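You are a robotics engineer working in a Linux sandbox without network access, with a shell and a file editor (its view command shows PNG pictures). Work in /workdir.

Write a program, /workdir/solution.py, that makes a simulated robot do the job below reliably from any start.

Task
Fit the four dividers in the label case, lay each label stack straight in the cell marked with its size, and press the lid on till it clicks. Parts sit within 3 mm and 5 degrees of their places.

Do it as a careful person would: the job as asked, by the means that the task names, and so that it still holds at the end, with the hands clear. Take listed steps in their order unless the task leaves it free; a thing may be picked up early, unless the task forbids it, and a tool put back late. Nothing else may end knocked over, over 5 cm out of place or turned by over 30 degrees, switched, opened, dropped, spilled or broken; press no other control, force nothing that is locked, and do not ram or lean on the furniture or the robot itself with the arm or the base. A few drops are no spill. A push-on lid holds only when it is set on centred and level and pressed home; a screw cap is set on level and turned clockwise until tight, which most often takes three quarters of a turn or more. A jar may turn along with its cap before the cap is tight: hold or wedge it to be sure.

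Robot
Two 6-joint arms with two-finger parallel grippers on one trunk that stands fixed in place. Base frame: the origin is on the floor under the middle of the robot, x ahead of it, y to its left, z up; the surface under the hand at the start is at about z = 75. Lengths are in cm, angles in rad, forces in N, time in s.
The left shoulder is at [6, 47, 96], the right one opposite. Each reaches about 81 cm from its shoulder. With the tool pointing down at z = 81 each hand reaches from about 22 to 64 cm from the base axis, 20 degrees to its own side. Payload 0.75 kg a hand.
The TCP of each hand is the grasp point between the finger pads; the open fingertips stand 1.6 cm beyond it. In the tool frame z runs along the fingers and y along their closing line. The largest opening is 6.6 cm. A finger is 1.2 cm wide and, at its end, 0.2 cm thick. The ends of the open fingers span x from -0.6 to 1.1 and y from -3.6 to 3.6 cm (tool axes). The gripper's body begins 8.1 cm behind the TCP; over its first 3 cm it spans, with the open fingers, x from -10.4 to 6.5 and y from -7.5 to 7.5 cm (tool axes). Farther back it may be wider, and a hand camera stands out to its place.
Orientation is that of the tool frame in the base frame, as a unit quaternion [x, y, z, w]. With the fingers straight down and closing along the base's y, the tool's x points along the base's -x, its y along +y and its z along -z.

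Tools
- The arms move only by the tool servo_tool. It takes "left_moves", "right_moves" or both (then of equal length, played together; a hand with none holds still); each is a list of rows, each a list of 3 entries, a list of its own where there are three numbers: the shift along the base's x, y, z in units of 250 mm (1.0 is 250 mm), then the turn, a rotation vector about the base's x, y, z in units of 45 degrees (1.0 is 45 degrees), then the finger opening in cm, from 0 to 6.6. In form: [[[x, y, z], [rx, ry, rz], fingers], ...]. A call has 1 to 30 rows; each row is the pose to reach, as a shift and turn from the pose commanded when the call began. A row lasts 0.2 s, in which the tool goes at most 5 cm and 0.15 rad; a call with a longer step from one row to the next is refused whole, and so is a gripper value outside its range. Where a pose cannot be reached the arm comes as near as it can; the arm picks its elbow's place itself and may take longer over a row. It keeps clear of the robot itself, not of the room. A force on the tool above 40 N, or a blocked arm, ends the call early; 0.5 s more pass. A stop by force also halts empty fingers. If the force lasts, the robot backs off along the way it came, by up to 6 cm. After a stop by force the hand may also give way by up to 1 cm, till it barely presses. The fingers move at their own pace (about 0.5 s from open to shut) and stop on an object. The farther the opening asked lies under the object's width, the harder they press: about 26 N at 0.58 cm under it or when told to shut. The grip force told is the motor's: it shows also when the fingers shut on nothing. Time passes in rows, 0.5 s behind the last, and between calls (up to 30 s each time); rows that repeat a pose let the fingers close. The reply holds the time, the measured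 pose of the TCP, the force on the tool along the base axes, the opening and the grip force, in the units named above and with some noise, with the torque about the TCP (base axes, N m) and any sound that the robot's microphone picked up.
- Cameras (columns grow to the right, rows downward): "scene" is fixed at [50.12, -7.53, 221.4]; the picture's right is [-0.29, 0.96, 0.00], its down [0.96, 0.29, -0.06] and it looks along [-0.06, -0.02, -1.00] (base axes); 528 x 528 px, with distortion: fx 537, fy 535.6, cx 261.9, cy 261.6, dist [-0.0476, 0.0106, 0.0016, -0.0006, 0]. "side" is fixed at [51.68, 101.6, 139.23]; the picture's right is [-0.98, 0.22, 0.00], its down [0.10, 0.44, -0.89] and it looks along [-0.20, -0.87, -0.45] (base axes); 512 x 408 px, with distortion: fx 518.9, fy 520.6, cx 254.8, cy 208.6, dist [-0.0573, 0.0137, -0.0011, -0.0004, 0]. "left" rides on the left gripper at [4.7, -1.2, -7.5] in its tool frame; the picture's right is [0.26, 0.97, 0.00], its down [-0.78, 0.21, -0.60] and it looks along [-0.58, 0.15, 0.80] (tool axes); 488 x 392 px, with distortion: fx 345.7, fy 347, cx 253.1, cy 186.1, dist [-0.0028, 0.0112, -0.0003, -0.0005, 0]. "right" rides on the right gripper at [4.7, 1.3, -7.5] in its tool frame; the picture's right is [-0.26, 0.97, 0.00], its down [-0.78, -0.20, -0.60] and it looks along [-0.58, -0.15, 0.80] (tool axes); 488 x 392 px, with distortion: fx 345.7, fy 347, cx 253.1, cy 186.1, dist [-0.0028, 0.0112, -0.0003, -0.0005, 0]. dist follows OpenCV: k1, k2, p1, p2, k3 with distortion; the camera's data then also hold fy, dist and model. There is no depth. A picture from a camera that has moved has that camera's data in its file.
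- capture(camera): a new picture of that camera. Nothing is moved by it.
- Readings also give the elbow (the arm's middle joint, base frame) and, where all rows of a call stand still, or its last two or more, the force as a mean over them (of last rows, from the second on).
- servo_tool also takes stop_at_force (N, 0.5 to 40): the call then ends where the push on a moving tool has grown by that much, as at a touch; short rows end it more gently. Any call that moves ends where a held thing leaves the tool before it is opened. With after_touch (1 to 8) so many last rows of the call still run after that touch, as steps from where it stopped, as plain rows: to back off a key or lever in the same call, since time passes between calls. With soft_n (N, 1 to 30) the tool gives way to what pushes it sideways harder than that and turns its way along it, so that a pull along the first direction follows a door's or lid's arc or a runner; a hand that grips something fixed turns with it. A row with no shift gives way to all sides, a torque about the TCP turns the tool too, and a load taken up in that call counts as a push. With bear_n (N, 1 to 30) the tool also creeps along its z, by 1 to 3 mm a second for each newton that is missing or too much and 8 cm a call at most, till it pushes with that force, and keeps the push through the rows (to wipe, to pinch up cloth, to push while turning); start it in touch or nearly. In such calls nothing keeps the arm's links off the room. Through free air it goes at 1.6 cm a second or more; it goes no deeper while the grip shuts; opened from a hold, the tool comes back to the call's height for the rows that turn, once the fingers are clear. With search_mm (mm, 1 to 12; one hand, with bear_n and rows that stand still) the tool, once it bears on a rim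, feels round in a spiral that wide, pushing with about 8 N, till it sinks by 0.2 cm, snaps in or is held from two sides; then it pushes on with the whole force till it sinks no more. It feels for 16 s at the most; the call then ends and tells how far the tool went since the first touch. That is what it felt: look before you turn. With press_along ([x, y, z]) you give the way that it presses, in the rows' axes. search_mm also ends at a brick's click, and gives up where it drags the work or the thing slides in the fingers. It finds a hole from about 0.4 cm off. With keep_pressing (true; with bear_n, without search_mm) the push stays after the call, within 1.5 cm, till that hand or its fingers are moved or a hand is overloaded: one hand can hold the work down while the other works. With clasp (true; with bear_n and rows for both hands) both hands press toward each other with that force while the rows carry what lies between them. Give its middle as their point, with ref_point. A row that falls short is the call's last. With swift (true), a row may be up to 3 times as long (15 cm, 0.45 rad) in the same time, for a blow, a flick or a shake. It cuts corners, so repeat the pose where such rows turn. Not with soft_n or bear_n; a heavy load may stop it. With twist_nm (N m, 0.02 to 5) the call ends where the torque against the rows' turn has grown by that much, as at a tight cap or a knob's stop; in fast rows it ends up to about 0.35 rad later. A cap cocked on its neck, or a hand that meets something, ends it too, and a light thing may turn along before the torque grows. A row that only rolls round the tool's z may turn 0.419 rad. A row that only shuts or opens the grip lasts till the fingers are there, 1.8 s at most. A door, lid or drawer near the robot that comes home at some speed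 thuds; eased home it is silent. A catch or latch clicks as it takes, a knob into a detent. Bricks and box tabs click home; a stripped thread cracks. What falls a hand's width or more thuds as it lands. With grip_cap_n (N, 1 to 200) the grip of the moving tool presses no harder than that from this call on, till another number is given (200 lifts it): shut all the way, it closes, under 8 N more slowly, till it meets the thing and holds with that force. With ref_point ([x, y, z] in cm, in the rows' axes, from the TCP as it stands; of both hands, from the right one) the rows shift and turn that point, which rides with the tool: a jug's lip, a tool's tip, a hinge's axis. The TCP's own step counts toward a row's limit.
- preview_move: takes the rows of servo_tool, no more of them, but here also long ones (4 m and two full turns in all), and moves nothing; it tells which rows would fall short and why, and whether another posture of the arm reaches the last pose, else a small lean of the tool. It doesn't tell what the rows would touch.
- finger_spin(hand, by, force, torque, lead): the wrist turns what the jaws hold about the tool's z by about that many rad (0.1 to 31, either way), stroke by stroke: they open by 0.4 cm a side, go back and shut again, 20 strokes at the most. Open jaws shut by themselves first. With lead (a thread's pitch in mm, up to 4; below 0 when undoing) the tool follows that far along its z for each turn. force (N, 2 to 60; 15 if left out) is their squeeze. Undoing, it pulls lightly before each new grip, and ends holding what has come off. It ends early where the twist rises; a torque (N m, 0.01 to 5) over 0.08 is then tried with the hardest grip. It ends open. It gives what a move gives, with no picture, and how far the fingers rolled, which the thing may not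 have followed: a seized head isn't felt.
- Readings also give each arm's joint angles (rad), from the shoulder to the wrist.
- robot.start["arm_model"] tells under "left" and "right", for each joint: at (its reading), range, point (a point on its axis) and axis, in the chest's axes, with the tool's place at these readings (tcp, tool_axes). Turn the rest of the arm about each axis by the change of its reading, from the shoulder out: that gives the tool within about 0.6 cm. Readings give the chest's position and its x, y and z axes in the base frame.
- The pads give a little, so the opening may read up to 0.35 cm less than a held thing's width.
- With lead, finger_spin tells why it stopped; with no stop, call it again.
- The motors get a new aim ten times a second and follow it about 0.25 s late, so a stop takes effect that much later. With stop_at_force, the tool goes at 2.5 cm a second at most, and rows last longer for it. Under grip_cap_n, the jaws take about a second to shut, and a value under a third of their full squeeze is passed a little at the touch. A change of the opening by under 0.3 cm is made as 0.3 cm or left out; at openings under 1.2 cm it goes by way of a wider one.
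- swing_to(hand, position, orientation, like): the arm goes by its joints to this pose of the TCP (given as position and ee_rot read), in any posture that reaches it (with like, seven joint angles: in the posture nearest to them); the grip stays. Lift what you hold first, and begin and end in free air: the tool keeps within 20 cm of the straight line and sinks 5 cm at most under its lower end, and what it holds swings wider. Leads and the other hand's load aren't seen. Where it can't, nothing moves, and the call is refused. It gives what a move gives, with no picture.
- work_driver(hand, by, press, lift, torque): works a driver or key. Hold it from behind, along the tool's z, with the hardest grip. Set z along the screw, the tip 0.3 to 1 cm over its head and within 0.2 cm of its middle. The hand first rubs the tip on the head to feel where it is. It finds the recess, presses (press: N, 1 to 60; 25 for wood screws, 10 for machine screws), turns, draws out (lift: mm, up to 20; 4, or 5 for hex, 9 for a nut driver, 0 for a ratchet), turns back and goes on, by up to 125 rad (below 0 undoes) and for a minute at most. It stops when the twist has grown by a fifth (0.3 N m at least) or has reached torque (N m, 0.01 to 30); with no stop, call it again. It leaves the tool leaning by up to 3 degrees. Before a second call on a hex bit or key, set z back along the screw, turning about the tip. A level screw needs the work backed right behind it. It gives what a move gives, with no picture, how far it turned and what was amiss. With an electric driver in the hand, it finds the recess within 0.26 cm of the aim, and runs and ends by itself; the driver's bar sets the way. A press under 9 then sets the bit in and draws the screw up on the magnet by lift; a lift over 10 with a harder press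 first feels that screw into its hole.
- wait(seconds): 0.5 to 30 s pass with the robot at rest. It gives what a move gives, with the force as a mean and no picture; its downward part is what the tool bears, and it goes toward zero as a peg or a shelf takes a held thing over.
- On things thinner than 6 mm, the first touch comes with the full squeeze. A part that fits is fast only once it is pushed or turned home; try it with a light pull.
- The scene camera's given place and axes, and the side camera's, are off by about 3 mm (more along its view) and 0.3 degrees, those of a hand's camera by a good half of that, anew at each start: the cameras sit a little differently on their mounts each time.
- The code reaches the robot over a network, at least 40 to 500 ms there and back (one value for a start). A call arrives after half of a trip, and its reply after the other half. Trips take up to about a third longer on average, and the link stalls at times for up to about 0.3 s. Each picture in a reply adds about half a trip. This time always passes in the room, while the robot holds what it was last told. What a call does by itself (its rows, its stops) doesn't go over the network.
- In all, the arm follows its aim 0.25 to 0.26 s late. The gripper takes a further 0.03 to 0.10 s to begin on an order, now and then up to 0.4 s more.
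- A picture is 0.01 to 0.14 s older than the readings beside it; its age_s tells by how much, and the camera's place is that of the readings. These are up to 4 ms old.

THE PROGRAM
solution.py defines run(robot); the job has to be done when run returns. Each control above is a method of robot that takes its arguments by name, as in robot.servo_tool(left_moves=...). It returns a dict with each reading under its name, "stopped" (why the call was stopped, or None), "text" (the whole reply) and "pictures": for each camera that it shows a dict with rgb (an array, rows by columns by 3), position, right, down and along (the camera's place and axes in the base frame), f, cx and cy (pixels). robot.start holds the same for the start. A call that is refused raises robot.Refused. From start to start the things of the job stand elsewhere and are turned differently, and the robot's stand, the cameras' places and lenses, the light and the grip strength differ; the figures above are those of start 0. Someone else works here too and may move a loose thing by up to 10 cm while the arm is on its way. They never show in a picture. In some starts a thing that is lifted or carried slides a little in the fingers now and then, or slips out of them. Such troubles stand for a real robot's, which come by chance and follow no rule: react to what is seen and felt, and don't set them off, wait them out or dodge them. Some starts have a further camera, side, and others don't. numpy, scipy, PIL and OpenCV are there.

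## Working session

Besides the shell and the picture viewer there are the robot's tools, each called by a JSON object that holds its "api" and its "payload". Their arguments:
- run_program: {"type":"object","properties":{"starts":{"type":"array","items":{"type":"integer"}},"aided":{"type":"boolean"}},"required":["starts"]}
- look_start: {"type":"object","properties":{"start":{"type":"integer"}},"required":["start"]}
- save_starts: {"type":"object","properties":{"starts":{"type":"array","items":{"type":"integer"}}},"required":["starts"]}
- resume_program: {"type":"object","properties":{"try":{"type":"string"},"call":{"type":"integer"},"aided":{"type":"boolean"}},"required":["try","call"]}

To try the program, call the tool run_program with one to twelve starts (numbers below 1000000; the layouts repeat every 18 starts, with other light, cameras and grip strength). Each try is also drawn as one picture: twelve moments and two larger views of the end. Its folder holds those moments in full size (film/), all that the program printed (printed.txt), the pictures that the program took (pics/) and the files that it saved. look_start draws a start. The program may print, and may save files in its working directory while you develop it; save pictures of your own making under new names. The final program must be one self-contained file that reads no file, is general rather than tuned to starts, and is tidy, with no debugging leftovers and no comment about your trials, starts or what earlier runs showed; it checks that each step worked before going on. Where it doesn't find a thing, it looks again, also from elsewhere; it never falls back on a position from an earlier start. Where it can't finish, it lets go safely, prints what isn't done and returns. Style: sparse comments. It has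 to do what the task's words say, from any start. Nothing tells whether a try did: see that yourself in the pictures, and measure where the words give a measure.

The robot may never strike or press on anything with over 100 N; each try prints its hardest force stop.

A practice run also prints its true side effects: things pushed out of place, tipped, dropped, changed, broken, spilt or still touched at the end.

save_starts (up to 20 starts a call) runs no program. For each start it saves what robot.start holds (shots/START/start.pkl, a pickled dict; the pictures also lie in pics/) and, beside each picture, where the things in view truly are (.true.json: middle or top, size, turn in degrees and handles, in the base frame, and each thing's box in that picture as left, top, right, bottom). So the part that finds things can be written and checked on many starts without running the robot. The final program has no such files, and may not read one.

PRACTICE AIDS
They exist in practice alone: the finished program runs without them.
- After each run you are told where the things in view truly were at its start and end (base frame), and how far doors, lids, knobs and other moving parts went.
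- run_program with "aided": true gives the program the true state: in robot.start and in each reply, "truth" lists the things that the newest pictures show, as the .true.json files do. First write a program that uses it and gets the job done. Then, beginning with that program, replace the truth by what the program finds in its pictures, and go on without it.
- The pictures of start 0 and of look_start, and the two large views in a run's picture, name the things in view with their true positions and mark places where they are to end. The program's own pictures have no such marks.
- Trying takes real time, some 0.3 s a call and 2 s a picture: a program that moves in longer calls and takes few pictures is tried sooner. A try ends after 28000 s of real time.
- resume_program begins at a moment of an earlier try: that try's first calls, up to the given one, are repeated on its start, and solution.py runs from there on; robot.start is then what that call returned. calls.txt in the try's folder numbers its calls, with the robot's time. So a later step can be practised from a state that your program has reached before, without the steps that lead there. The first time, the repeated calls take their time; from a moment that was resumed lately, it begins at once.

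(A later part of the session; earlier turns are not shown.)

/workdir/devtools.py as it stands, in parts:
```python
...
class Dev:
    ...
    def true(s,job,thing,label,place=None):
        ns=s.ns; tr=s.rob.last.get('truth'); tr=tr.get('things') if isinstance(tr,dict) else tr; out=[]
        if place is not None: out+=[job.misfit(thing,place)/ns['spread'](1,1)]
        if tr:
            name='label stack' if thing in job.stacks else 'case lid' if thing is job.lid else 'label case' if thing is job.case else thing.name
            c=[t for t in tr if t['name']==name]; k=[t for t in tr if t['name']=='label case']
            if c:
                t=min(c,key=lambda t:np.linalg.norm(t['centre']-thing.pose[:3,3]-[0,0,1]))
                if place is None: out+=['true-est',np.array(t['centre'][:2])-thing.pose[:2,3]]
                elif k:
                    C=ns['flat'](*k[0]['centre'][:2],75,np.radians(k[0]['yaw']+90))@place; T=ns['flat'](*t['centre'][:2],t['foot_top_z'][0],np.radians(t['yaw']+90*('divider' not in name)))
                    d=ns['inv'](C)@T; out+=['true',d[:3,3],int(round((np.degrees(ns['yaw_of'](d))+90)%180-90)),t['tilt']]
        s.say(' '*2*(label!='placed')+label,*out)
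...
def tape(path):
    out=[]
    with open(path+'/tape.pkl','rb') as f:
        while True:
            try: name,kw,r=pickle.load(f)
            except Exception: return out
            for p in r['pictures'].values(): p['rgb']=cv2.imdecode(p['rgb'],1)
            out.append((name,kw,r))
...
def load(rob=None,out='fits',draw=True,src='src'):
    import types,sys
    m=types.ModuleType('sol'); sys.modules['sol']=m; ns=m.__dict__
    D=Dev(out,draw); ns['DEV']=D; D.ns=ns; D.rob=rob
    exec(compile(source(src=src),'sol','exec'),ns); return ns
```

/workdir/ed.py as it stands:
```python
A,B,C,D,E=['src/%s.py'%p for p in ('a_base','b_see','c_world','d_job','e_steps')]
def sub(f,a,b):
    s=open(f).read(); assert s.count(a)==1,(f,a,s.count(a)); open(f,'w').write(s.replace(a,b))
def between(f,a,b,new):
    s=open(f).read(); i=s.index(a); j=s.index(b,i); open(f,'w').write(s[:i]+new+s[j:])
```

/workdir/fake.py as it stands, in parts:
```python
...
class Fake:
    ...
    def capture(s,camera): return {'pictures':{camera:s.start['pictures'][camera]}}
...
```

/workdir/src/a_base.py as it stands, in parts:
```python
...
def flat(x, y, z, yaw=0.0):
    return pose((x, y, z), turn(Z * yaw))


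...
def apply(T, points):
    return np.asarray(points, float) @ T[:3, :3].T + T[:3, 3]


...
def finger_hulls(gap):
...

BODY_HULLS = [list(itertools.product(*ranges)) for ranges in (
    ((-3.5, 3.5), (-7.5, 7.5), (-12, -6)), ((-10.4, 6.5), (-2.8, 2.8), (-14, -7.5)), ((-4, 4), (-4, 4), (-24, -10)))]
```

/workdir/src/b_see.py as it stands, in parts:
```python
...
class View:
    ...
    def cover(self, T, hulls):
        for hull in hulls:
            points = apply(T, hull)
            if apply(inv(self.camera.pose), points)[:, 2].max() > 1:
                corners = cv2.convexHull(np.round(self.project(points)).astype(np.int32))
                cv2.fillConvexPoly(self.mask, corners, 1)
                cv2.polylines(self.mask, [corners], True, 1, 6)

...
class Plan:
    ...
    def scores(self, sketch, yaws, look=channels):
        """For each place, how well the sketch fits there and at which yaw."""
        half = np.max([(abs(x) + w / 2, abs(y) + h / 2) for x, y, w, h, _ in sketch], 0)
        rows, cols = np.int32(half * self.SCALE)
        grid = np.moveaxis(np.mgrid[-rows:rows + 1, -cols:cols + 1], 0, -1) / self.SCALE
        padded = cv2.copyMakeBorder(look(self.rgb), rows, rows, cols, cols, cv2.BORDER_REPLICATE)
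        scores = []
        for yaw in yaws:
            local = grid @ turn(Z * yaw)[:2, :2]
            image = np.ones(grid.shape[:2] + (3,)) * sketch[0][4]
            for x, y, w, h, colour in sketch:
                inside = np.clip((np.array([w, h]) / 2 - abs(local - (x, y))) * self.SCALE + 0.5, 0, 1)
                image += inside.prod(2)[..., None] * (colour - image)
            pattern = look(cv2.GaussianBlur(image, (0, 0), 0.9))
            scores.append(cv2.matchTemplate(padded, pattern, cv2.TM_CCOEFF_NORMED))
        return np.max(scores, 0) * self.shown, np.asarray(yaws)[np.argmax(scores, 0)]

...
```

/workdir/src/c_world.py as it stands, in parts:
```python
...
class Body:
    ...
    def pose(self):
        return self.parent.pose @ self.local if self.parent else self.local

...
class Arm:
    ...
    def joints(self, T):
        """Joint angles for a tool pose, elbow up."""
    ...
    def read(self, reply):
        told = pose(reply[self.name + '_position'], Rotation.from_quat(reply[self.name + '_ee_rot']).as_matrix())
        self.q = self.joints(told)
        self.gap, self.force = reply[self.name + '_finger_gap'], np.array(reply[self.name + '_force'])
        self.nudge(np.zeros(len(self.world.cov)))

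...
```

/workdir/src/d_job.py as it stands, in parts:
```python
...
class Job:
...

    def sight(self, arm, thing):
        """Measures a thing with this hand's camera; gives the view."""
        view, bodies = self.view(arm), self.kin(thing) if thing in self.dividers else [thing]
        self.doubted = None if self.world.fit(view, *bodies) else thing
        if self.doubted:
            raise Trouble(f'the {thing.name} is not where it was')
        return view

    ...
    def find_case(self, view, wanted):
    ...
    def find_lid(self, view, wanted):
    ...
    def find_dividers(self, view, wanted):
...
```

```bash
cd /workdir && cp -r src src_028 && for d in runs/02[78]*; do echo -n "${d#runs/}: "; grep -h " long \| short" $d/log.txt | grep "^  fit" | awk '{s=""; for(i=1;i<=NF;i++) if($i=="share") s=$(i+1)"/"$(i+2); printf "%s%s ", s, ($NF=="FAIL"?"F":"")}'; echo; done; cat t32.py
```

```text
027_start1046: 0.77/rms 0.71/rms 0.90/rms 0.72/rms 0.90/rms 0.76/rms 0.52/rms 0.39/rms 
027_start1221: 0.82/rms 0.82/rms 0.91/rms 0.79/rms 0.93/rms 0.87/rms 0.93/rms 0.87/rms 
027_start2014: 0.71/rms 0.59/rms 0.72/rms 0.65/rms 0.81/rms 0.68/rms 0.66/rms 0.76/rms 
027_start301: 0.75/rms 0.68/rms 0.81/rms 0.72/rms 0.89/rms 0.75/rms 0.87/rms 0.74/rms 
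028_start3000: 0.54/0.49 0.56/0.48 0.59/0.25 0.57/0.23 0.52/0.46 0.57/0.23 0.56/0.38 0.59/0.28 0.69/0.68 0.66/0.63 0.75/0.73 0.74/0.70 0.67/0.65 0.65/0.60 0.84/0.83 
028_start3001: 0.81/0.68 0.68/0.24 0.63/0.22 0.78/0.58 0.73/0.60 0.73/0.58 0.67/0.45 0.89/0.88 0.76/0.75 0.91/0.90 0.78/0.76 0.88/0.85 0.74/0.71 0.74/0.71 
028_start3002: 0.58/0.52 0.50/0.15 0.49/0.43 0.39/0.35 0.59/0.52 0.51/0.19 0.47/0.27 0.48/0.41 0.58/0.55 0.54/0.50 0.54/0.53 0.58/0.55 0.58/0.55 0.46/0.09 0.52/0.49 0.50/0.31 0.65/0.59 0.63/0.61 0.61/0.61 0.60/0.59 0.56/0.25 0.56/0.28 0.68/0.63 0.50/0.46 0.50/0.46 0.42/0.38 0.48/0.44 0.39/0.34 0.64/0.59 0.54/0.50 0.54/0.50 0.54/0.50 0.55/0.51 0.55/0.50 0.55/0.50 
028_start3003: 0.79/0.53 0.59/0.28 0.62/0.19 0.54/0.28 0.75/0.73 0.67/0.19 0.65/0.56 0.83/0.82 0.78/0.68 0.89/0.88 0.85/0.84 0.85/0.82 0.87/0.85 
028_start3004: 0.83/0.42 0.72/0.60 0.71/0.69 0.71/0.60 0.55/0.09 0.88/0.82 0.75/0.73 0.89/0.88 0.70/0.68 0.87/0.85 0.74/0.72 
028_start3005: 0.76/0.66 0.69/0.42 0.67/0.42 0.60/0.30 0.71/0.69 0.65/0.55 0.70/0.68 0.64/0.62 0.75/0.71 0.75/0.71 0.74/0.73 0.81/0.78 0.68/0.67 0.68/0.62 0.59/0.57 0.59/0.58 0.59/0.57 0.59/0.57 0.51/0.20 
028_start3006: 0.62/0.61 0.45/0.43 0.58/0.19 0.57/0.56 0.62/0.61 0.47/0.46 0.65/0.53 0.60/0.34 0.67/0.65 0.67/0.65 0.67/0.65 0.67/0.65 0.73/0.71 0.71/0.69 0.80/0.77 0.67/0.65 0.69/0.66 0.84/0.83 
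028_start3007: 0.78/0.44 0.73/0.51 0.66/0.33 0.73/0.63 0.73/0.72 0.67/0.60 0.82/0.81 0.75/0.73 0.91/0.90 0.73/0.71 0.86/0.82 0.75/0.73 
028_start3008: 0.26/0.24F 0.23/0.16F 0.23/0.23F 0.27/0.24F 0.28/0.25F 0.23/0.08F 0.25/0.14F 0.28/0.24F 0.04/0.04F 0.04/0.05F 0.04/0.04F 0.04/0.04F 0.04/0.04F 0.04/0.04F 0.22/0.20F 0.21/0.11F 0.20/0.19F 0.26/0.24F 0.30/0.25F 0.24/0.19F 0.37/0.35 0.22/0.12F 0.44/0.37 0.49/0.47 0.45/0.42 0.51/0.49 0.64/0.62 0.48/0.45 0.60/0.40 0.47/0.44 0.18/0.20F 1.00/1.00 
# caches plans for the stack finder
import devtools,pickle,numpy as np,types,cv2,sys,glob,json
ns=devtools.load(None,'/tmp/fits',draw=False); globals().update({k:v for k,v in ns.items() if not k.startswith('__')})
out=[]
def add(name,pic,cam,mask,tr,loose=None):
    if cam is None: cam=pose(pic['position'],np.c_[pic['right'],pic['down'],pic['along']])
    T=np.array([t['centre'][:2] for t in tr if t['name']=='label stack']); K=[t for t in tr if t['name']=='label case']
    if len(T)==9 and K: out.append(dict(name=name,pic=pic,cam=cam,mask=mask,T=T,case=flat(*K[0]['centre'][:2],75,np.radians(K[0]['yaw']+90)),loose=loose,yaw=[t['yaw']+90 for t in tr if t['name']=='label stack']))
for d in sorted(glob.glob('shots/*'),key=lambda d:int(d.split('/')[1])):
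    st=pickle.load(open(d+'/start.pkl','rb')); add(d,st['pictures']['scene'],None,None,json.load(open(d+'/pics/000_scene.true.json'))['things'])
for r in pickle.load(open('t27.pkl','rb')):
    inside=[n for n,_ in r['inside']]
    if r['scene']: add(r['run'][9:]+'_%d'%r['n'],r['pic']['scene'],r['cam'],None,r['truth'],[n for n in SIZES if n not in inside])
for d in sorted(glob.glob('runs/023_*')):
    R=pickle.load(open(d+'/ov.pkl','rb'))
    for r in R[:4]: add(d[-4:]+r['tag'],list(r['pic'].values())[0],r['cam'],r['mask'],R[0]['truth'])
pickle.dump(out,open('t32.pkl','wb')); print(len(out))
```

```bash
cd /workdir && cat mont.py; grep -h " long \| short" runs/028_start3002/log.txt | grep "^  fit" | head -40; python mont.py m1.png runs/028_start3008/fits/036.jpg runs/028_start3008/fits/042.jpg $(grep -h " long \| short" runs/028_start3002/log.txt | grep "^  fit" | awk '{n=substr($1,4); printf "runs/028_start3002/fits/%03d.jpg\n", n}' | sed -n '1p;5p')
```

```text
import sys,cv2,numpy as np
out=sys.argv[1]; ims=[cv2.imread(p) for p in sys.argv[2:]]
ims=[cv2.resize(i,(732,588)) for i in ims]
while len(ims)%2: ims.append(ims[0]*0)
cv2.imwrite(out,np.vstack([np.hstack(ims[k:k+2]) for k in range(0,len(ims),2)]))
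  fit19 r long +3 n415 share 0.58 0.52 rms 0.28 sur 3 hue 1.00 
  fit20 r long +3 n411 share 0.50 0.15 rms 0.29 sur 5 hue 1.00 
  fit21 r long +3 n412 share 0.49 0.43 rms 0.47 sur 2 hue 1.00 
  fit22 r long +3 n418 share 0.39 0.35 rms 0.52 sur 2 hue 1.00 
  fit23 r long +3 n414 share 0.59 0.52 rms 0.28 sur 3 hue 1.00 
  fit24 r long +3 n408 share 0.51 0.19 rms 0.30 sur 4 hue 1.00 
  fit25 r long +3 n402 share 0.47 0.27 rms 0.34 sur 11 hue 1.00 
  fit26 r long +3 n413 share 0.48 0.41 rms 0.46 sur 1 hue 1.00 
  fit27 r long +3 n246 share 0.58 0.55 rms 0.26 sur 2 hue 1.00 
  fit28 r long +3 n253 share 0.54 0.50 rms 0.33 sur 8 hue 1.00 
  fit29 r long +3 n248 share 0.54 0.53 rms 0.30 sur 2 hue 1.00 
  fit30 r long +3 n246 share 0.58 0.55 rms 0.26 sur 2 hue 1.00 
  fit31 r long +3 n247 share 0.58 0.55 rms 0.28 sur 2 hue 1.00 
  fit32 r long +3 n260 share 0.46 0.09 rms 0.29 sur 2 hue 1.00 
  fit33 r long +3 n249 share 0.52 0.49 rms 0.35 sur 1 hue 1.00 
  fit34 r long +3 n241 share 0.50 0.31 rms 0.27 sur 1 hue 1.00 
  fit41 r short+long +short n418 share 0.65 0.59 rms 0.25 sur 3 hue 1.00 
  fit42 r short+long +short n311 share 0.63 0.61 rms 0.26 sur 1 hue 1.00 
  fit43 r short+long +short n308 share 0.61 0.61 rms 0.24 sur 1 hue 1.00 
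  fit44 r short+long +short n315 share 0.60 0.59 rms 0.25 sur 2 hue 1.00 
  fit45 r short+long +short n302 share 0.56 0.25 rms 0.28 sur 1 hue 1.00 
  fit46 r short+long +short n302 share 0.56 0.28 rms 0.25 sur 1 hue 1.00 
  fit52 r short+short n272 share 0.68 0.63 rms 0.28 sur 1 hue 1.00 
  fit53 r short+short n205 share 0.50 0.46 rms 0.36 sur 1 hue 1.00 
  fit54 r short+short n205 share 0.50 0.46 rms 0.30 sur 0 hue 1.00 
  fit55 r short+short n231 share 0.42 0.38 rms 0.42 sur 7 hue 1.00 
  fit56 r short+short n209 share 0.48 0.44 rms 0.39 sur 1 hue 1.00 
  fit57 r short+short n209 share 0.39 0.34 rms 0.33 sur 1 hue 1.00 
  fit63 r short n137 share 0.64 0.59 rms 0.24 sur 1 hue 1.00 
  fit64 r short n121 share 0.54 0.50 rms 0.24 sur 1 hue 1.00 
  fit65 r short n121 share 0.54 0.50 rms 0.24 sur 1 hue 1.00 
  fit66 r short n121 share 0.54 0.50 rms 0.24 sur 0 hue 1.00 
  fit67 r short n120 share 0.55 0.51 rms 0.27 sur 0 hue 1.00 
  fit68 r short n120 share 0.55 0.50 rms 0.24 sur 0 hue 1.00 
  fit69 r short n120 share 0.55 0.50 rms 0.24 sur 0 hue 1.00 
```

View /workdir/m1.png

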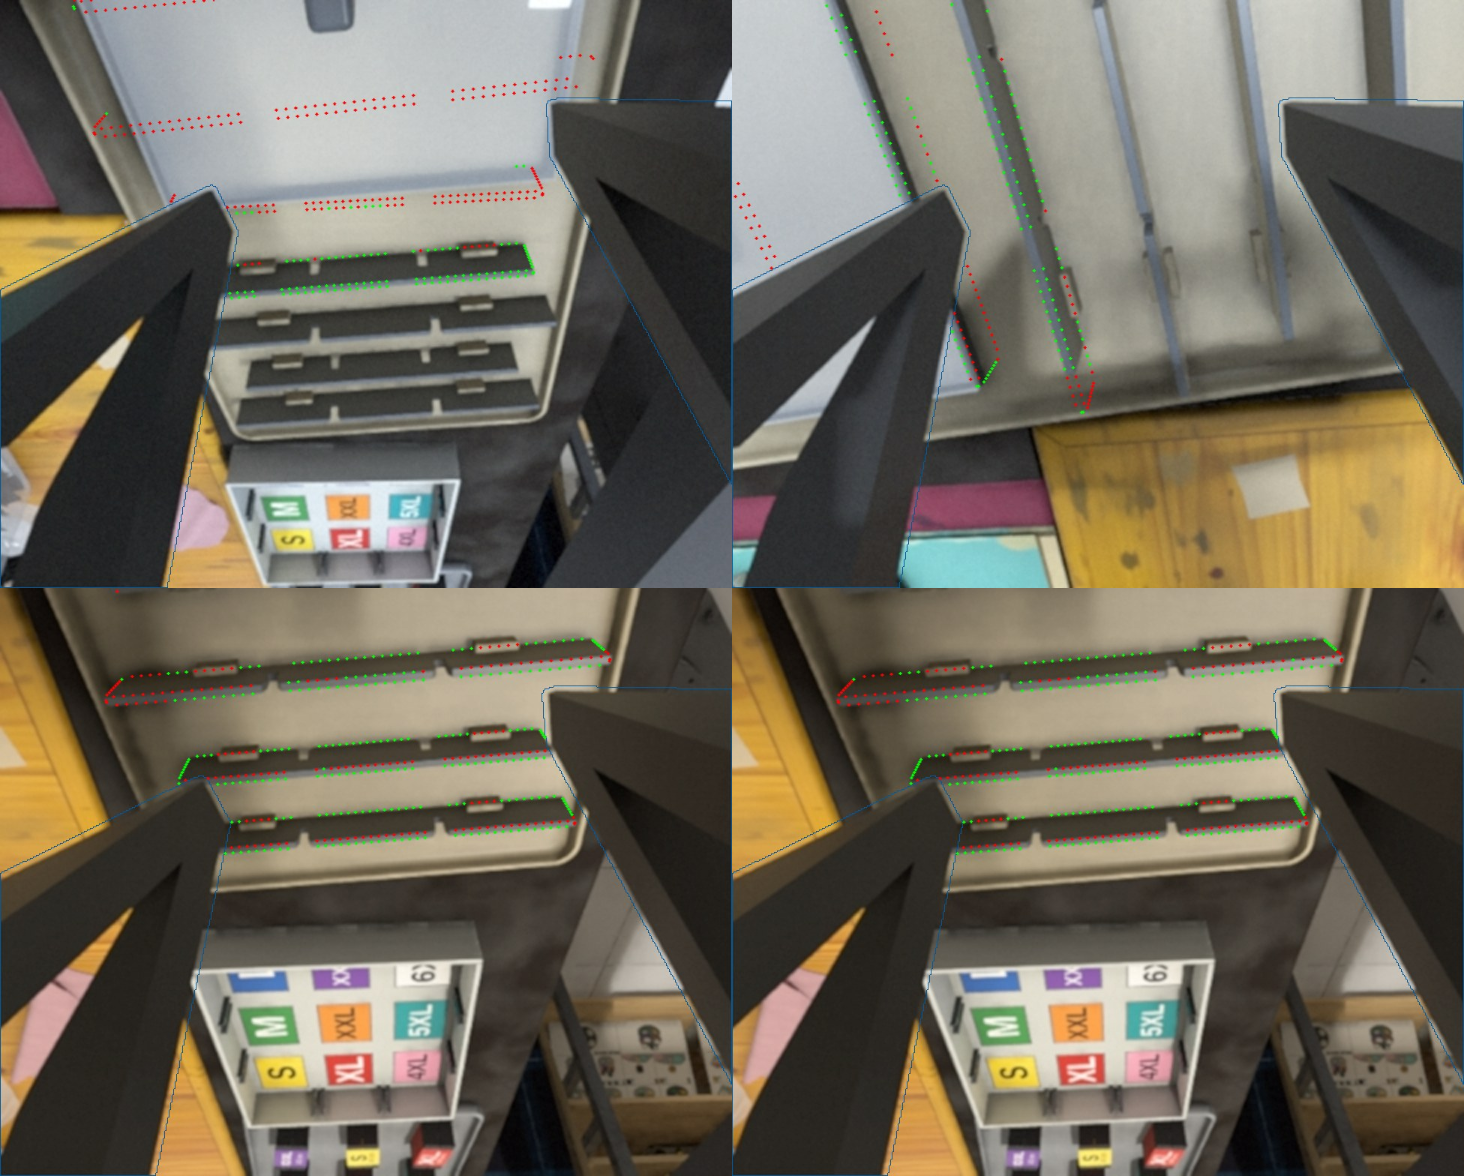

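```bash
cd /workdir && export OMP_NUM_THREADS=1 && cat > t45.py <<'E'
# caches scene pictures with the arms' readings and the truth
import devtools,pickle,numpy as np,glob,json
out=[]
def strip(r): return {k:v for k,v in r.items() if k not in ('pictures','truth')}
for d in sorted(glob.glob('shots/*'),key=lambda d:int(d.split('/')[1])):
    st=pickle.load(open(d+'/start.pkl','rb')); out.append(dict(name=d,pic=st['pictures']['scene'],r=strip(st),truth=json.load(open(d+'/pics/000_scene.true.json'))['things'],parked=False))
for d in sorted(glob.glob('runs/02[1-8]*')):
    try: t=devtools.tape(d)
    except Exception as e: continue
    k=0
    for n,(name,kw,r) in enumerate(t):
        if name=='capture' and kw['camera']=='scene' and r.get('truth') and n<len(t)-1 and abs(r['right_position'][0]-12)<2:
            tr=r['truth']; tr=tr['things'] if isinstance(tr,dict) else tr
            k+=1
            if k in (1,3,4): out.append(dict(name=d[5:]+'_%d'%n,pic=r['pictures']['scene'],r=strip(r),truth=tr,parked=True))
pickle.dump(out,open('t45.pkl','wb')); print(len(out))
for t in out[-1]['truth']: print(t)
E
python t45.py | cut -c1-220
```

```text
Traceback (most recent call last):
  File "/workdir/t45.py", line 12, in <module>
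    if name=='capture' and kw['camera']=='scene' and r.get('truth') and n<len(t)-1 and abs(r['right_position'][0]-12)<2:
                                                                                           ~^^^^^^^^^^^^^^^^^^
KeyError: 'right_position'
```

```bash
cd /workdir && export OMP_NUM_THREADS=1 && python - <<'E'
s=open('t45.py').read()
s=s.replace("        if name=='capture' and","        if 'right_position' in r: last=r\n        if name=='capture' and").replace("abs(r['right_position']","abs(last['right_position']").replace("r=strip(r),truth=tr","r=strip(last),truth=tr")
open('t45.py','w').write(s)
E
python t45.py | cut -c1-220
```

```text
107
{'name': 'label case', 'centre': [36.3, -11.4, 76.5], 'size': [18.6, 15.6, 3.0], 'yaw': -91.0, 'tilt': 0, 'foot_top_z': [75.0, 78.0]}
{'name': 'long divider', 'centre': [33.3, -27.2, 76.4], 'size': [17.9, 0.3, 2.0], 'yaw': 4.0, 'tilt': 0, 'foot_top_z': [75.4, 77.4]}
{'name': 'short divider', 'centre': [33.6, -30.7, 76.4], 'size': [14.9, 0.3, 2.0], 'yaw': 4.0, 'tilt': 0, 'foot_top_z': [75.4, 77.4]}
{'name': 'long divider', 'centre': [33.9, -34.2, 76.4], 'size': [17.9, 0.3, 2.0], 'yaw': 4.0, 'tilt': 0, 'foot_top_z': [75.4, 77.4]}
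{'name': 'short divider', 'centre': [34.1, -37.7, 76.4], 'size': [14.9, 0.3, 2.0], 'yaw': 4.0, 'tilt': 0, 'foot_top_z': [75.4, 77.4]}
{'name': 'label stack', 'centre': [34.9, 5.5, 76.5], 'size': [4.8, 2.7, 2.3], 'yaw': -88.0, 'tilt': 0, 'foot_top_z': [75.4, 77.7]}
{'name': 'label stack', 'centre': [29.5, 22.0, 76.5], 'size': [4.8, 2.7, 2.3], 'yaw': -95.0, 'tilt': 0, 'foot_top_z': [75.4, 77.7]}
{'name': 'label stack', 'centre': [41.4, 13.6, 76.5], 'size': [4.8, 2.7, 2.3], 'yaw': -94.0, 'tilt': 0, 'foot_top_z': [75.4, 77.7]}
{'name': 'label stack', 'centre': [28.8, 5.9, 76.5], 'size': [4.8, 2.7, 2.3], 'yaw': -99.0, 'tilt': 0, 'foot_top_z': [75.4, 77.7]}
{'name': 'label stack', 'centre': [41.7, 21.7, 76.5], 'size': [4.8, 2.7, 2.3], 'yaw': -85.0, 'tilt': 0, 'foot_top_z': [75.4, 77.7]}
{'name': 'label stack', 'centre': [41.0, 5.3, 76.5], 'size': [4.8, 2.7, 2.3], 'yaw': -96.0, 'tilt': 0, 'foot_top_z': [75.4, 77.7]}
{'name': 'label stack', 'centre': [35.6, 21.8, 76.5], 'size': [4.8, 2.7, 2.3], 'yaw': -86.0, 'tilt': 0, 'foot_top_z': [75.4, 77.7]}
{'name': 'label stack', 'centre': [29.2, 13.8, 76.5], 'size': [4.8, 2.7, 2.3], 'yaw': -88.0, 'tilt': 0, 'foot_top_z': [75.4, 77.7]}
{'name': 'label stack', 'centre': [35.3, 13.7, 76.5], 'size': [4.8, 2.7, 2.3], 'yaw': -93.0, 'tilt': 0, 'foot_top_z': [75.4, 77.7]}
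{'name': 'case lid', 'centre': [35.2, -51.3, 77.0], 'size': [19.3, 16.3, 3.3], 'yaw': -86.0, 'tilt': 0, 'foot_top_z': [75.4, 78.7]}
{'name': 'label stack tray', 'centre': [35.3, 13.7, 75.6], 'size': [26.0, 20.0, 1.2], 'yaw': -92.0, 'tilt': 0, 'foot_top_z': [75.0, 76.2]}
```

```bash
cd /workdir && export OMP_NUM_THREADS=1 && python - <<'E'
from ed import *
sub(B,"""        padded = cv2.copyMakeBorder(look(self.rgb), rows, rows, cols, cols, cv2.BORDER_REPLICATE)
""","""        seen = look(self.rgb)
        shown = np.broadcast_to(self.shown.T, seen.T.shape).T
        around = [cv2.blur(np.float32(part * shown), (2 * cols, 2 * rows)) for part in (seen, 1)]
        seen = np.where(shown, seen, around[0] / (around[1] + 1e-3))  # what is hidden tells nothing
        padded = cv2.copyMakeBorder(seen, rows, rows, cols, cols, cv2.BORDER_REPLICATE)
""")
sub(D,"""        if place is None:
            return View(self.robot.capture(camera='scene')['pictures']['scene'], self.scene)
""","""        if place is None:
            return self.scene_view()
""")
sub(D,"""    def sight(self, arm, thing):""","""    def scene_view(self):
        view = View(self.robot.capture(camera='scene')['pictures']['scene'], self.scene)
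        for arm in self.arms:
            forearm = [joint + corner for joint in (-HAND * Z, apply(inv(arm.pose), arm.elbow)) for corner in 3.5 * CUBE]
            view.cover(arm.pose, finger_hulls(arm.gap) + BODY_HULLS + [forearm])
        return view

    def sight(self, arm, thing):""")
sub(A,"""BODY_HULLS = [""","""CUBE = np.array(list(itertools.product(SIGNS, repeat=3)))
BODY_HULLS = [""")
sub(C,"""        self.q = self.joints(told)
""","""        self.q, self.elbow = self.joints(told), reply[self.name + '_elbow']
""")
E
cat > t46.py <<'E'
import devtools,pickle,numpy as np,types,cv2,sys
src=sys.argv[1]
ns=devtools.load(None,'/tmp/fits',draw=False,src=src); globals().update({k:v for k,v in ns.items() if not k.startswith('__')})
st=pickle.load(open('shots/0/start.pkl','rb'))
for r in pickle.load(open('t45.pkl','rb')):
    if len(sys.argv)>2 and not any(a in r['name'] for a in sys.argv[2:]): continue
    rob=types.SimpleNamespace(start={**st,**r['r'],'pictures':{'scene':r['pic']}},capture=lambda camera:{'pictures':{'scene':r['pic']}})
    job=Job(rob); said=[]; DEV.say=lambda *a:said.append(a)
    v=job.scene_view() if hasattr(job,'scene_view') else View(r['pic'],job.scene)
    tr=r['truth']; case=[t for t in tr if t['name']=='label case']; D=[t for t in tr if 'divider' in t['name']]; lid=[t for t in tr if 'lid' in t['name']]
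    if len(D)<4 or not case or not lid: continue
    loose=[k for k in range(4) if np.linalg.norm(np.subtract(D[k]['centre'],case[0]['centre']))>10]
    if len(loose)<4: continue
    job.find_case(v,[job.case]); job.find_dividers(v,job.dividers); job.rack=job.rack if job.rack is not None else pose(); job.find_lid(v,[job.lid])
    S={a[0]:a for a in said}; e=np.array(S['case'][2])-case[0]['centre'][:2]
    R=flat(*S['rack'][2],75,S['rack'][3]*DEG); er=apply(R,(0,19-3.5*2.5,0))[:2]-np.mean([d['centre'][:2] for d in D],0)
    el=S['lid'][2]-lid[0]['centre'][:2]
    n=np.linalg.norm
    print(f"{r['name'][-18:]:18} case {S['case'][1]:.2f} {n(e):4.1f} rack {S['rack'][1]:.2f} {n(er):4.1f} {S['rack'][3]-D[0]['yaw']:4.1f} lid {S['lid'][1]:.2f} {n(el):4.1f}",flush=True)
    if len(sys.argv)>2:
        im=v.rgb.astype(np.uint8)[:,:,::-1].copy(); cv2.drawContours(im,cv2.findContours(v.mask,cv2.RETR_LIST,cv2.CHAIN_APPROX_SIMPLE)[0],-1,(0,0,255),1); cv2.imwrite('/tmp/v_%s.png'%r['name'].replace('/','_'),im)
E
time python t46.py src > o1.txt; python t46.py src_028 > o2.txt; paste o1.txt <(cut -c19- o2.txt)
```

```text
shots/0            case 0.67  0.5 rack 0.84  0.5 -0.5 lid 0.87  1.1	 case 0.65  0.3 rack 0.86  0.5 -0.5 lid 0.87  1.1
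shots/1            case 0.70  0.7 rack 0.76  1.1 -0.5 lid 0.84  0.6	 case 0.69  0.7 rack 0.76  1.1 -0.5 lid 0.84  0.6
shots/2            case 0.69  0.7 rack 0.75  0.6  0.5 lid 0.83  0.8	 case 0.71  0.7 rack 0.75  0.6  0.5 lid 0.83  0.8
shots/3            case 0.36  0.7 rack 0.86  1.1  0.0 lid 0.89  0.7	 case 0.45  0.4 rack 0.86  1.1  0.0 lid 0.89  0.7
shots/4            case 0.74  0.5 rack 0.82  0.5 -0.5 lid 0.88  0.4	 case 0.74  0.5 rack 0.82  0.5 -0.5 lid 0.88  0.4
shots/5            case 0.81  0.4 rack 0.81  0.7 -0.5 lid 0.87  0.2	 case 0.81  0.4 rack 0.81  0.7 -0.5 lid 0.87  0.2
shots/6            case 0.76  0.2 rack 0.86  0.6  0.0 lid 0.87  0.3	 case 0.78  0.3 rack 0.86  0.6  0.0 lid 0.87  0.3
shots/7            case 0.76  0.3 rack 0.81  0.2  0.5 lid 0.86  0.8	 case 0.76  0.3 rack 0.81  0.2  0.5 lid 0.86  0.8
shots/8            case 0.76  0.3 rack 0.82  0.6  0.0 lid 0.84  0.6	 case 0.76  0.3 rack 0.82  0.6  0.0 lid 0.84  0.6
shots/9            case 0.74  0.8 rack 0.85  1.0 -1.0 lid 0.87  0.4	 case 0.76  0.8 rack 0.85  1.0 -1.0 lid 0.87  0.4
shots/10           case 0.38 29.6 rack 0.82  0.4 -0.5 lid 0.89  0.5	 case 0.51  0.9 rack 0.82  0.4 -0.5 lid 0.89  0.5
shots/11           case 0.74  0.5 rack 0.83  0.6  0.5 lid 0.85  0.4	 case 0.74  0.5 rack 0.83  0.6  0.5 lid 0.85  0.4
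shots/12           case 0.70  1.1 rack 0.78  0.6 -1.0 lid 0.85  0.8	 case 0.69  1.3 rack 0.78  0.6 -1.0 lid 0.85  0.8
shots/13           case 0.41  0.6 rack 0.52  3.0 -0.5 lid 0.67  0.4	 case 0.75  0.6 rack 0.69  0.3  1.0 lid 0.45  0.1
shots/14           case 0.75  0.3 rack 0.90  0.5 -0.5 lid 0.87  0.8	 case 0.75  0.3 rack 0.90  0.5 -0.5 lid 0.87  0.8
shots/15           case 0.70  1.0 rack 0.44 21.7  7.0 lid 0.31 56.4	 case 0.79  1.0 rack 0.53 60.9  4.0 lid 0.31 56.4
shots/16           case 0.79  0.5 rack 0.87  0.6  0.0 lid 0.88  0.3	 case 0.79  0.5 rack 0.89  0.6  0.0 lid 0.88  0.3
shots/17           case 0.38 31.4 rack 0.87  0.6 -0.5 lid 0.86  1.3	 case 0.50  1.2 rack 0.88  0.6 -0.5 lid 0.86  1.3
shots/2000         case 0.78  0.4 rack 0.36 22.8 -17.5 lid 0.30 19.4	 case 0.83  0.4 rack 0.54 96.4 11.0 lid 0.30 10.5
shots/2001         case 0.73  0.2 rack 0.90  0.5  0.0 lid 0.86  1.0	 case 0.73  0.2 rack 0.90  0.5  0.0 lid 0.86  1.0
shots/2002         case 0.71  0.1 rack 0.74  0.1 -0.5 lid 0.86  1.2	 case 0.71  0.1 rack 0.74  0.1 -0.5 lid 0.86  1.2
shots/2003         case 0.72  0.6 rack 0.82  0.4 -0.5 lid 0.90  0.4	 case 0.72  0.6 rack 0.82  0.4 -0.5 lid 0.90  0.4
shots/2004         case 0.66  1.3 rack 0.84  1.0 -1.5 lid 0.85  0.6	 case 0.73  1.3 rack 0.84  1.0 -1.5 lid 0.85  0.6
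shots/2005         case 0.81  0.3 rack 0.78  0.5  0.5 lid 0.88  0.7	 case 0.81  0.3 rack 0.79  0.3  0.5 lid 0.88  0.7
shots/2006         case 0.74  0.8 rack 0.83  0.7  0.0 lid 0.84  0.3	 case 0.73  0.8 rack 0.83  0.7  0.0 lid 0.84  0.3
shots/2007         case 0.77  1.1 rack 0.85  1.1 -1.0 lid 0.87  0.3	 case 0.76  1.1 rack 0.85  1.1 -1.0 lid 0.87  0.3
shots/2008         case 0.72  0.9 rack 0.78  1.1 -0.5 lid 0.86  0.2	 case 0.73  0.9 rack 0.81  1.1 -0.5 lid 0.86  0.2
shots/2009         case 0.76  1.2 rack 0.80  1.1  0.5 lid 0.87  0.2	 case 0.76  1.2 rack 0.80  1.1  0.5 lid 0.87  0.2
shots/2010         case 0.70  0.9 rack 0.68  1.6  0.5 lid 0.83  0.1	 case 0.71  0.9 rack 0.64  1.2 -1.0 lid 0.83  0.1
shots/2011         case 0.46  1.0 rack 0.84  0.5 -0.5 lid 0.84  0.4	 case 0.61  0.6 rack 0.85  0.5 -0.5 lid 0.84  0.4
shots/2012         case 0.71  0.7 rack 0.89  0.7 -0.5 lid 0.86  0.8	 case 0.71  0.7 rack 0.89  0.7 -0.5 lid 0.86  0.8
shots/2013         case 0.82  0.8 rack 0.45 20.9  7.0 lid 0.25 55.2	 case 0.83  0.8 rack 0.62  0.7 -0.5 lid 0.26 10.3
shots/2014         case 0.79  0.6 rack 0.90  0.3  0.0 lid 0.87  0.8	 case 0.79  0.6 rack 0.92  0.3  0.0 lid 0.87  0.8
shots/2015         case 0.75  0.3 rack 0.91  0.6 -0.5 lid 0.85  1.0	 case 0.75  0.3 rack 0.91  0.6 -0.5 lid 0.85  1.0
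shots/2016         case 0.76  0.2 rack 0.91  0.5 -0.5 lid 0.87  0.9	 case 0.76  0.2 rack 0.91  0.5 -0.5 lid 0.87  0.9
shots/2017         case 0.37 30.0 rack 0.74  0.9 -0.5 lid 0.87  0.4	 case 0.43  0.8 rack 0.75  0.9 -0.5 lid 0.87  0.4
shots/2018         case 0.82  0.2 rack 0.36 84.7 -19.0 lid 0.33 53.3	 case 0.82  0.2 rack 0.57  0.2  0.5 lid 0.33 53.3
shots/2019         case 0.67  0.4 rack 0.81  0.7  0.0 lid 0.85  1.0	 case 0.63  0.4 rack 0.82  0.7  0.0 lid 0.85  1.0
shots/2020         case 0.80  0.5 rack 0.80  0.4 -0.5 lid 0.89  0.6	 case 0.80  0.5 rack 0.80  0.4 -0.5 lid 0.89  0.6
shots/2021         case 0.74  0.0 rack 0.83  0.4 -0.5 lid 0.86  0.4	 case 0.74  0.0 rack 0.83  0.4 -0.5 lid 0.86  0.4
shots/2022         case 0.68  0.1 rack 0.83  0.4  0.0 lid 0.84  0.4	 case 0.71  0.1 rack 0.83  0.4  0.0 lid 0.84  0.4
shots/2023         case 0.75  0.7 rack 0.83  1.3  0.5 lid 0.85  1.3	 case 0.75  0.7 rack 0.83  1.3  0.5 lid 0.85  1.3
shots/2024         case 0.74  0.3 rack 0.84  0.4  0.0 lid 0.86  0.9	 case 0.74  0.3 rack 0.84  0.4  0.0 lid 0.86  0.9
shots/2025         case 0.78  0.9 rack 0.87  0.5 -1.0 lid 0.85  0.3	 case 0.78  0.9 rack 0.87  0.5 -1.0 lid 0.85  0.3
shots/2026         case 0.75  0.2 rack 0.83  0.3 -0.5 lid 0.86  0.2	 case 0.76  0.2 rack 0.83  0.3 -0.5 lid 0.86  0.2
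shots/2027         case 0.80  0.9 rack 0.81  0.5  0.5 lid 0.90  0.9	 case 0.80  0.9 rack 0.81  0.5  0.5 lid 0.90  0.9
shots/2028         case 0.77  0.9 rack 0.78  0.6 -1.0 lid 0.87  0.6	 case 0.77  0.9 rack 0.78  0.6 -1.0 lid 0.87  0.6
shots/2029         case 0.74  0.3 rack 0.85  0.3 -0.5 lid 0.85  0.5	 case 0.74  0.3 rack 0.85  0.3 -0.5 lid 0.85  0.5
shots/2030         case 0.72  0.3 rack 0.87  0.3 -0.5 lid 0.89  0.3	 case 0.71  0.3 rack 0.87  0.3 -0.5 lid 0.89  0.3
shots/2031         case 0.79  1.1 rack 0.43 55.6 -17.0 lid 0.31 56.7	 case 0.81  1.1 rack 0.51  1.1  1.0 lid 0.31 56.7
shots/2032         case 0.78  0.7 rack 0.93  1.1  0.0 lid 0.85  0.8	 case 0.78  0.7 rack 0.93  1.1  0.0 lid 0.85  0.8
shots/2033         case 0.36 29.1 rack 0.90  0.5 -0.5 lid 0.88  0.6	 case 0.49  0.8 rack 0.91  0.5 -0.5 lid 0.88  0.6
shots/2034         case 0.69  0.8 rack 0.90  1.3 -0.5 lid 0.88  0.7	 case 0.73  1.0 rack 0.90  1.3 -0.5 lid 0.88  0.7
shots/2035         case 0.79  0.9 rack 0.77  0.9 -0.5 lid 0.85  0.5	 case 0.80  0.9 rack 0.77  0.9 -0.5 lid 0.85  0.5
shots/2036         case 0.66  0.5 rack 0.75  0.5  0.5 lid 0.83  1.4	 case 0.66  0.5 rack 0.75  0.5  0.5 lid 0.83  1.4
shots/2037         case 0.72  1.3 rack 0.88  1.5  0.0 lid 0.87  0.8	 case 0.73  1.3 rack 0.88  1.5  0.0 lid 0.87  0.8
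shots/2038         case 0.68  0.7 rack 0.78  0.4 -0.5 lid 0.75  0.4	 case 0.68  0.7 rack 0.78  0.4 -0.5 lid 0.75  0.4
shots/2039         case 0.77  0.2 rack 0.75  0.1  1.0 lid 0.86  1.3	 case 0.77  0.2 rack 0.75  0.1  1.0 lid 0.86  1.3
023_start1181_3    case 0.74  0.5 rack 0.81  0.5  0.5 lid 0.87  0.7	 case 0.74  0.5 rack 0.81  0.5  0.5 lid 0.87  0.7
023_start2000_2    case 0.81  0.6 rack 0.52  0.4  0.5 lid 0.86  1.3	 case 0.81  0.6 rack 0.61  0.3  2.0 lid 0.87  1.3
023_start2002_3    case 0.73  0.4 rack 0.73  0.1 -0.5 lid 0.86  1.2	 case 0.73  0.4 rack 0.73  0.1 -0.5 lid 0.86  1.2
023_start2010_2    case 0.73  0.7 rack 0.81  1.0 -1.0 lid 0.86  0.1	 case 0.73  0.7 rack 0.81  1.0 -1.0 lid 0.86  0.1
023_start2014_2    case 0.81  0.6 rack 0.92  0.3  0.0 lid 0.88  0.8	 case 0.81  0.6 rack 0.92  0.3  0.0 lid 0.88  0.8
023_start2037_2    case 0.73  1.4 rack 0.90  1.5  0.0 lid 0.87  0.8	 case 0.73  1.4 rack 0.90  1.5  0.0 lid 0.87  0.8
023_start2038_2    case 0.66  0.9 rack 0.78  0.4 -0.5 lid 0.75  0.4	 case 0.66  0.9 rack 0.78  0.4 -0.5 lid 0.75  0.4
023_start2039_2    case 0.76  0.2 rack 0.75  0.1  1.0 lid 0.86  1.3	 case 0.76  0.2 rack 0.75  0.1  1.0 lid 0.86  1.3
024_start1104_2    case 0.74  0.8 rack 0.87  0.9  0.0 lid 0.85  0.3	 case 0.74  0.8 rack 0.87  0.9  0.0 lid 0.85  0.3
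024_start1181_3    case 0.74  0.5 rack 0.81  0.5  0.5 lid 0.88  0.7	 case 0.74  0.5 rack 0.81  0.5  0.5 lid 0.88  0.7
024_start1221_2    case 0.83  0.3 rack 0.65  0.5 -2.0 lid 0.88  0.7	 case 0.83  0.3 rack 0.72  0.4 -2.0 lid 0.88  0.7
024_start2002_3    case 0.73  0.4 rack 0.73  0.1 -0.5 lid 0.86  1.2	 case 0.73  0.4 rack 0.73  0.1 -0.5 lid 0.86  1.2
024_start2014_2    case 0.81  0.6 rack 0.92  0.3  0.0 lid 0.88  0.8	 case 0.81  0.6 rack 0.92  0.3  0.0 lid 0.88  0.8
024_start2038_2    case 0.66  0.9 rack 0.78  0.4 -0.5 lid 0.75  0.4	 case 0.66  0.9 rack 0.78  0.4 -0.5 lid 0.75  0.4
027_start1046_2    case 0.79  0.6 rack 0.50  1.4 -7.0 lid 0.66  1.6	 case 0.79  0.6 rack 0.54  1.1 -1.0 lid 0.87  1.8
027_start1221_2    case 0.83  0.3 rack 0.65  0.5 -2.0 lid 0.88  0.7	 case 0.83  0.3 rack 0.72  0.4 -2.0 lid 0.88  0.7
027_start2014_2    case 0.81  0.6 rack 0.92  0.3  0.0 lid 0.88  0.8	 case 0.81  0.6 rack 0.92  0.3  0.0 lid 0.88  0.8
027_start301_2     case 0.77  0.7 rack 0.91  0.6 -0.5 lid 0.86  1.3	 case 0.77  0.7 rack 0.91  0.6 -0.5 lid 0.86  1.3
028_start3000_2    case 0.76  0.5 rack 0.83  0.2 -1.0 lid 0.86  0.7	 case 0.76  0.5 rack 0.83  0.2 -1.0 lid 0.86  0.7
028_start3001_2    case 0.82  1.1 rack 0.73  1.3 -0.5 lid 0.86  1.6	 case 0.82  1.1 rack 0.83  1.3 -0.5 lid 0.87  1.6
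028_start3002_2    case 0.75  0.8 rack 0.90  0.7 -0.5 lid 0.85  0.3	 case 0.75  0.8 rack 0.90  0.7 -0.5 lid 0.85  0.3
028_start3003_2    case 0.81  0.0 rack 0.64  0.2 -2.0 lid 0.88  1.0	 case 0.81  0.0 rack 0.70  0.1 -0.5 lid 0.88  1.0
028_start3004_2    case 0.73  0.6 rack 0.92  0.4  0.0 lid 0.85  0.6	 case 0.73  0.6 rack 0.92  0.4  0.0 lid 0.85  0.6
028_start3005_2    case 0.71  0.3 rack 0.88  0.3 -0.5 lid 0.87  1.2	 case 0.71  0.3 rack 0.88  0.3 -0.5 lid 0.87  1.2
028_start3006_2    case 0.73  0.2 rack 0.92  0.7 -0.5 lid 0.86  1.1	 case 0.73  0.2 rack 0.92  0.7 -0.5 lid 0.86  1.1
028_start3007_2    case 0.77  0.5 rack 0.82  0.4 -0.5 lid 0.86  0.5	 case 0.77  0.5 rack 0.82  0.4 -0.5 lid 0.86  0.5
028_start3008_2    case 0.81  0.4 rack 0.42 61.0 11.0 lid 0.34 10.2	 case 0.81  0.4 rack 0.40 13.4  0.5 lid 0.59  0.3
028_start3008_13   case 0.81  0.4 rack 0.41 61.0 11.0 lid 0.34 10.2	 case 0.81  0.4 rack 0.40 13.4  0.5 lid 0.45  0.4
028_start3008_32   case 0.81  0.4 rack 0.42 61.0 11.0 lid 0.34 10.2	 case 0.80  0.4 rack 0.41 94.0 -1.0 lid 0.41  0.4
real	3m17.637s
user	3m8.625s
sys	0m2.296s
```

```bash
cd /workdir && export OMP_NUM_THREADS=1 && python t46.py src 3008_2 1046_2 2000_2 1221_2 && python - <<'E'
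import cv2,numpy as np
ims=[cv2.imread(f'/tmp/v_{n}.png') for n in ('028_start3008_2','027_start1046_2','023_start2000_2','027_start1221_2')]
ims=[cv2.resize(i,(660,660)) for i in ims]
cv2.imwrite('m1.png',np.vstack([np.hstack(ims[:2]),np.hstack(ims[2:])]))
E
```

```text
023_start2000_2    case 0.81  0.6 rack 0.52  0.4  0.5 lid 0.86  1.3
024_start1221_2    case 0.83  0.3 rack 0.65  0.5 -2.0 lid 0.88  0.7
027_start1046_2    case 0.79  0.6 rack 0.50  1.4 -7.0 lid 0.66  1.6
027_start1221_2    case 0.83  0.3 rack 0.65  0.5 -2.0 lid 0.88  0.7
028_start3008_2    case 0.81  0.4 rack 0.42 61.0 11.0 lid 0.34 10.2
```

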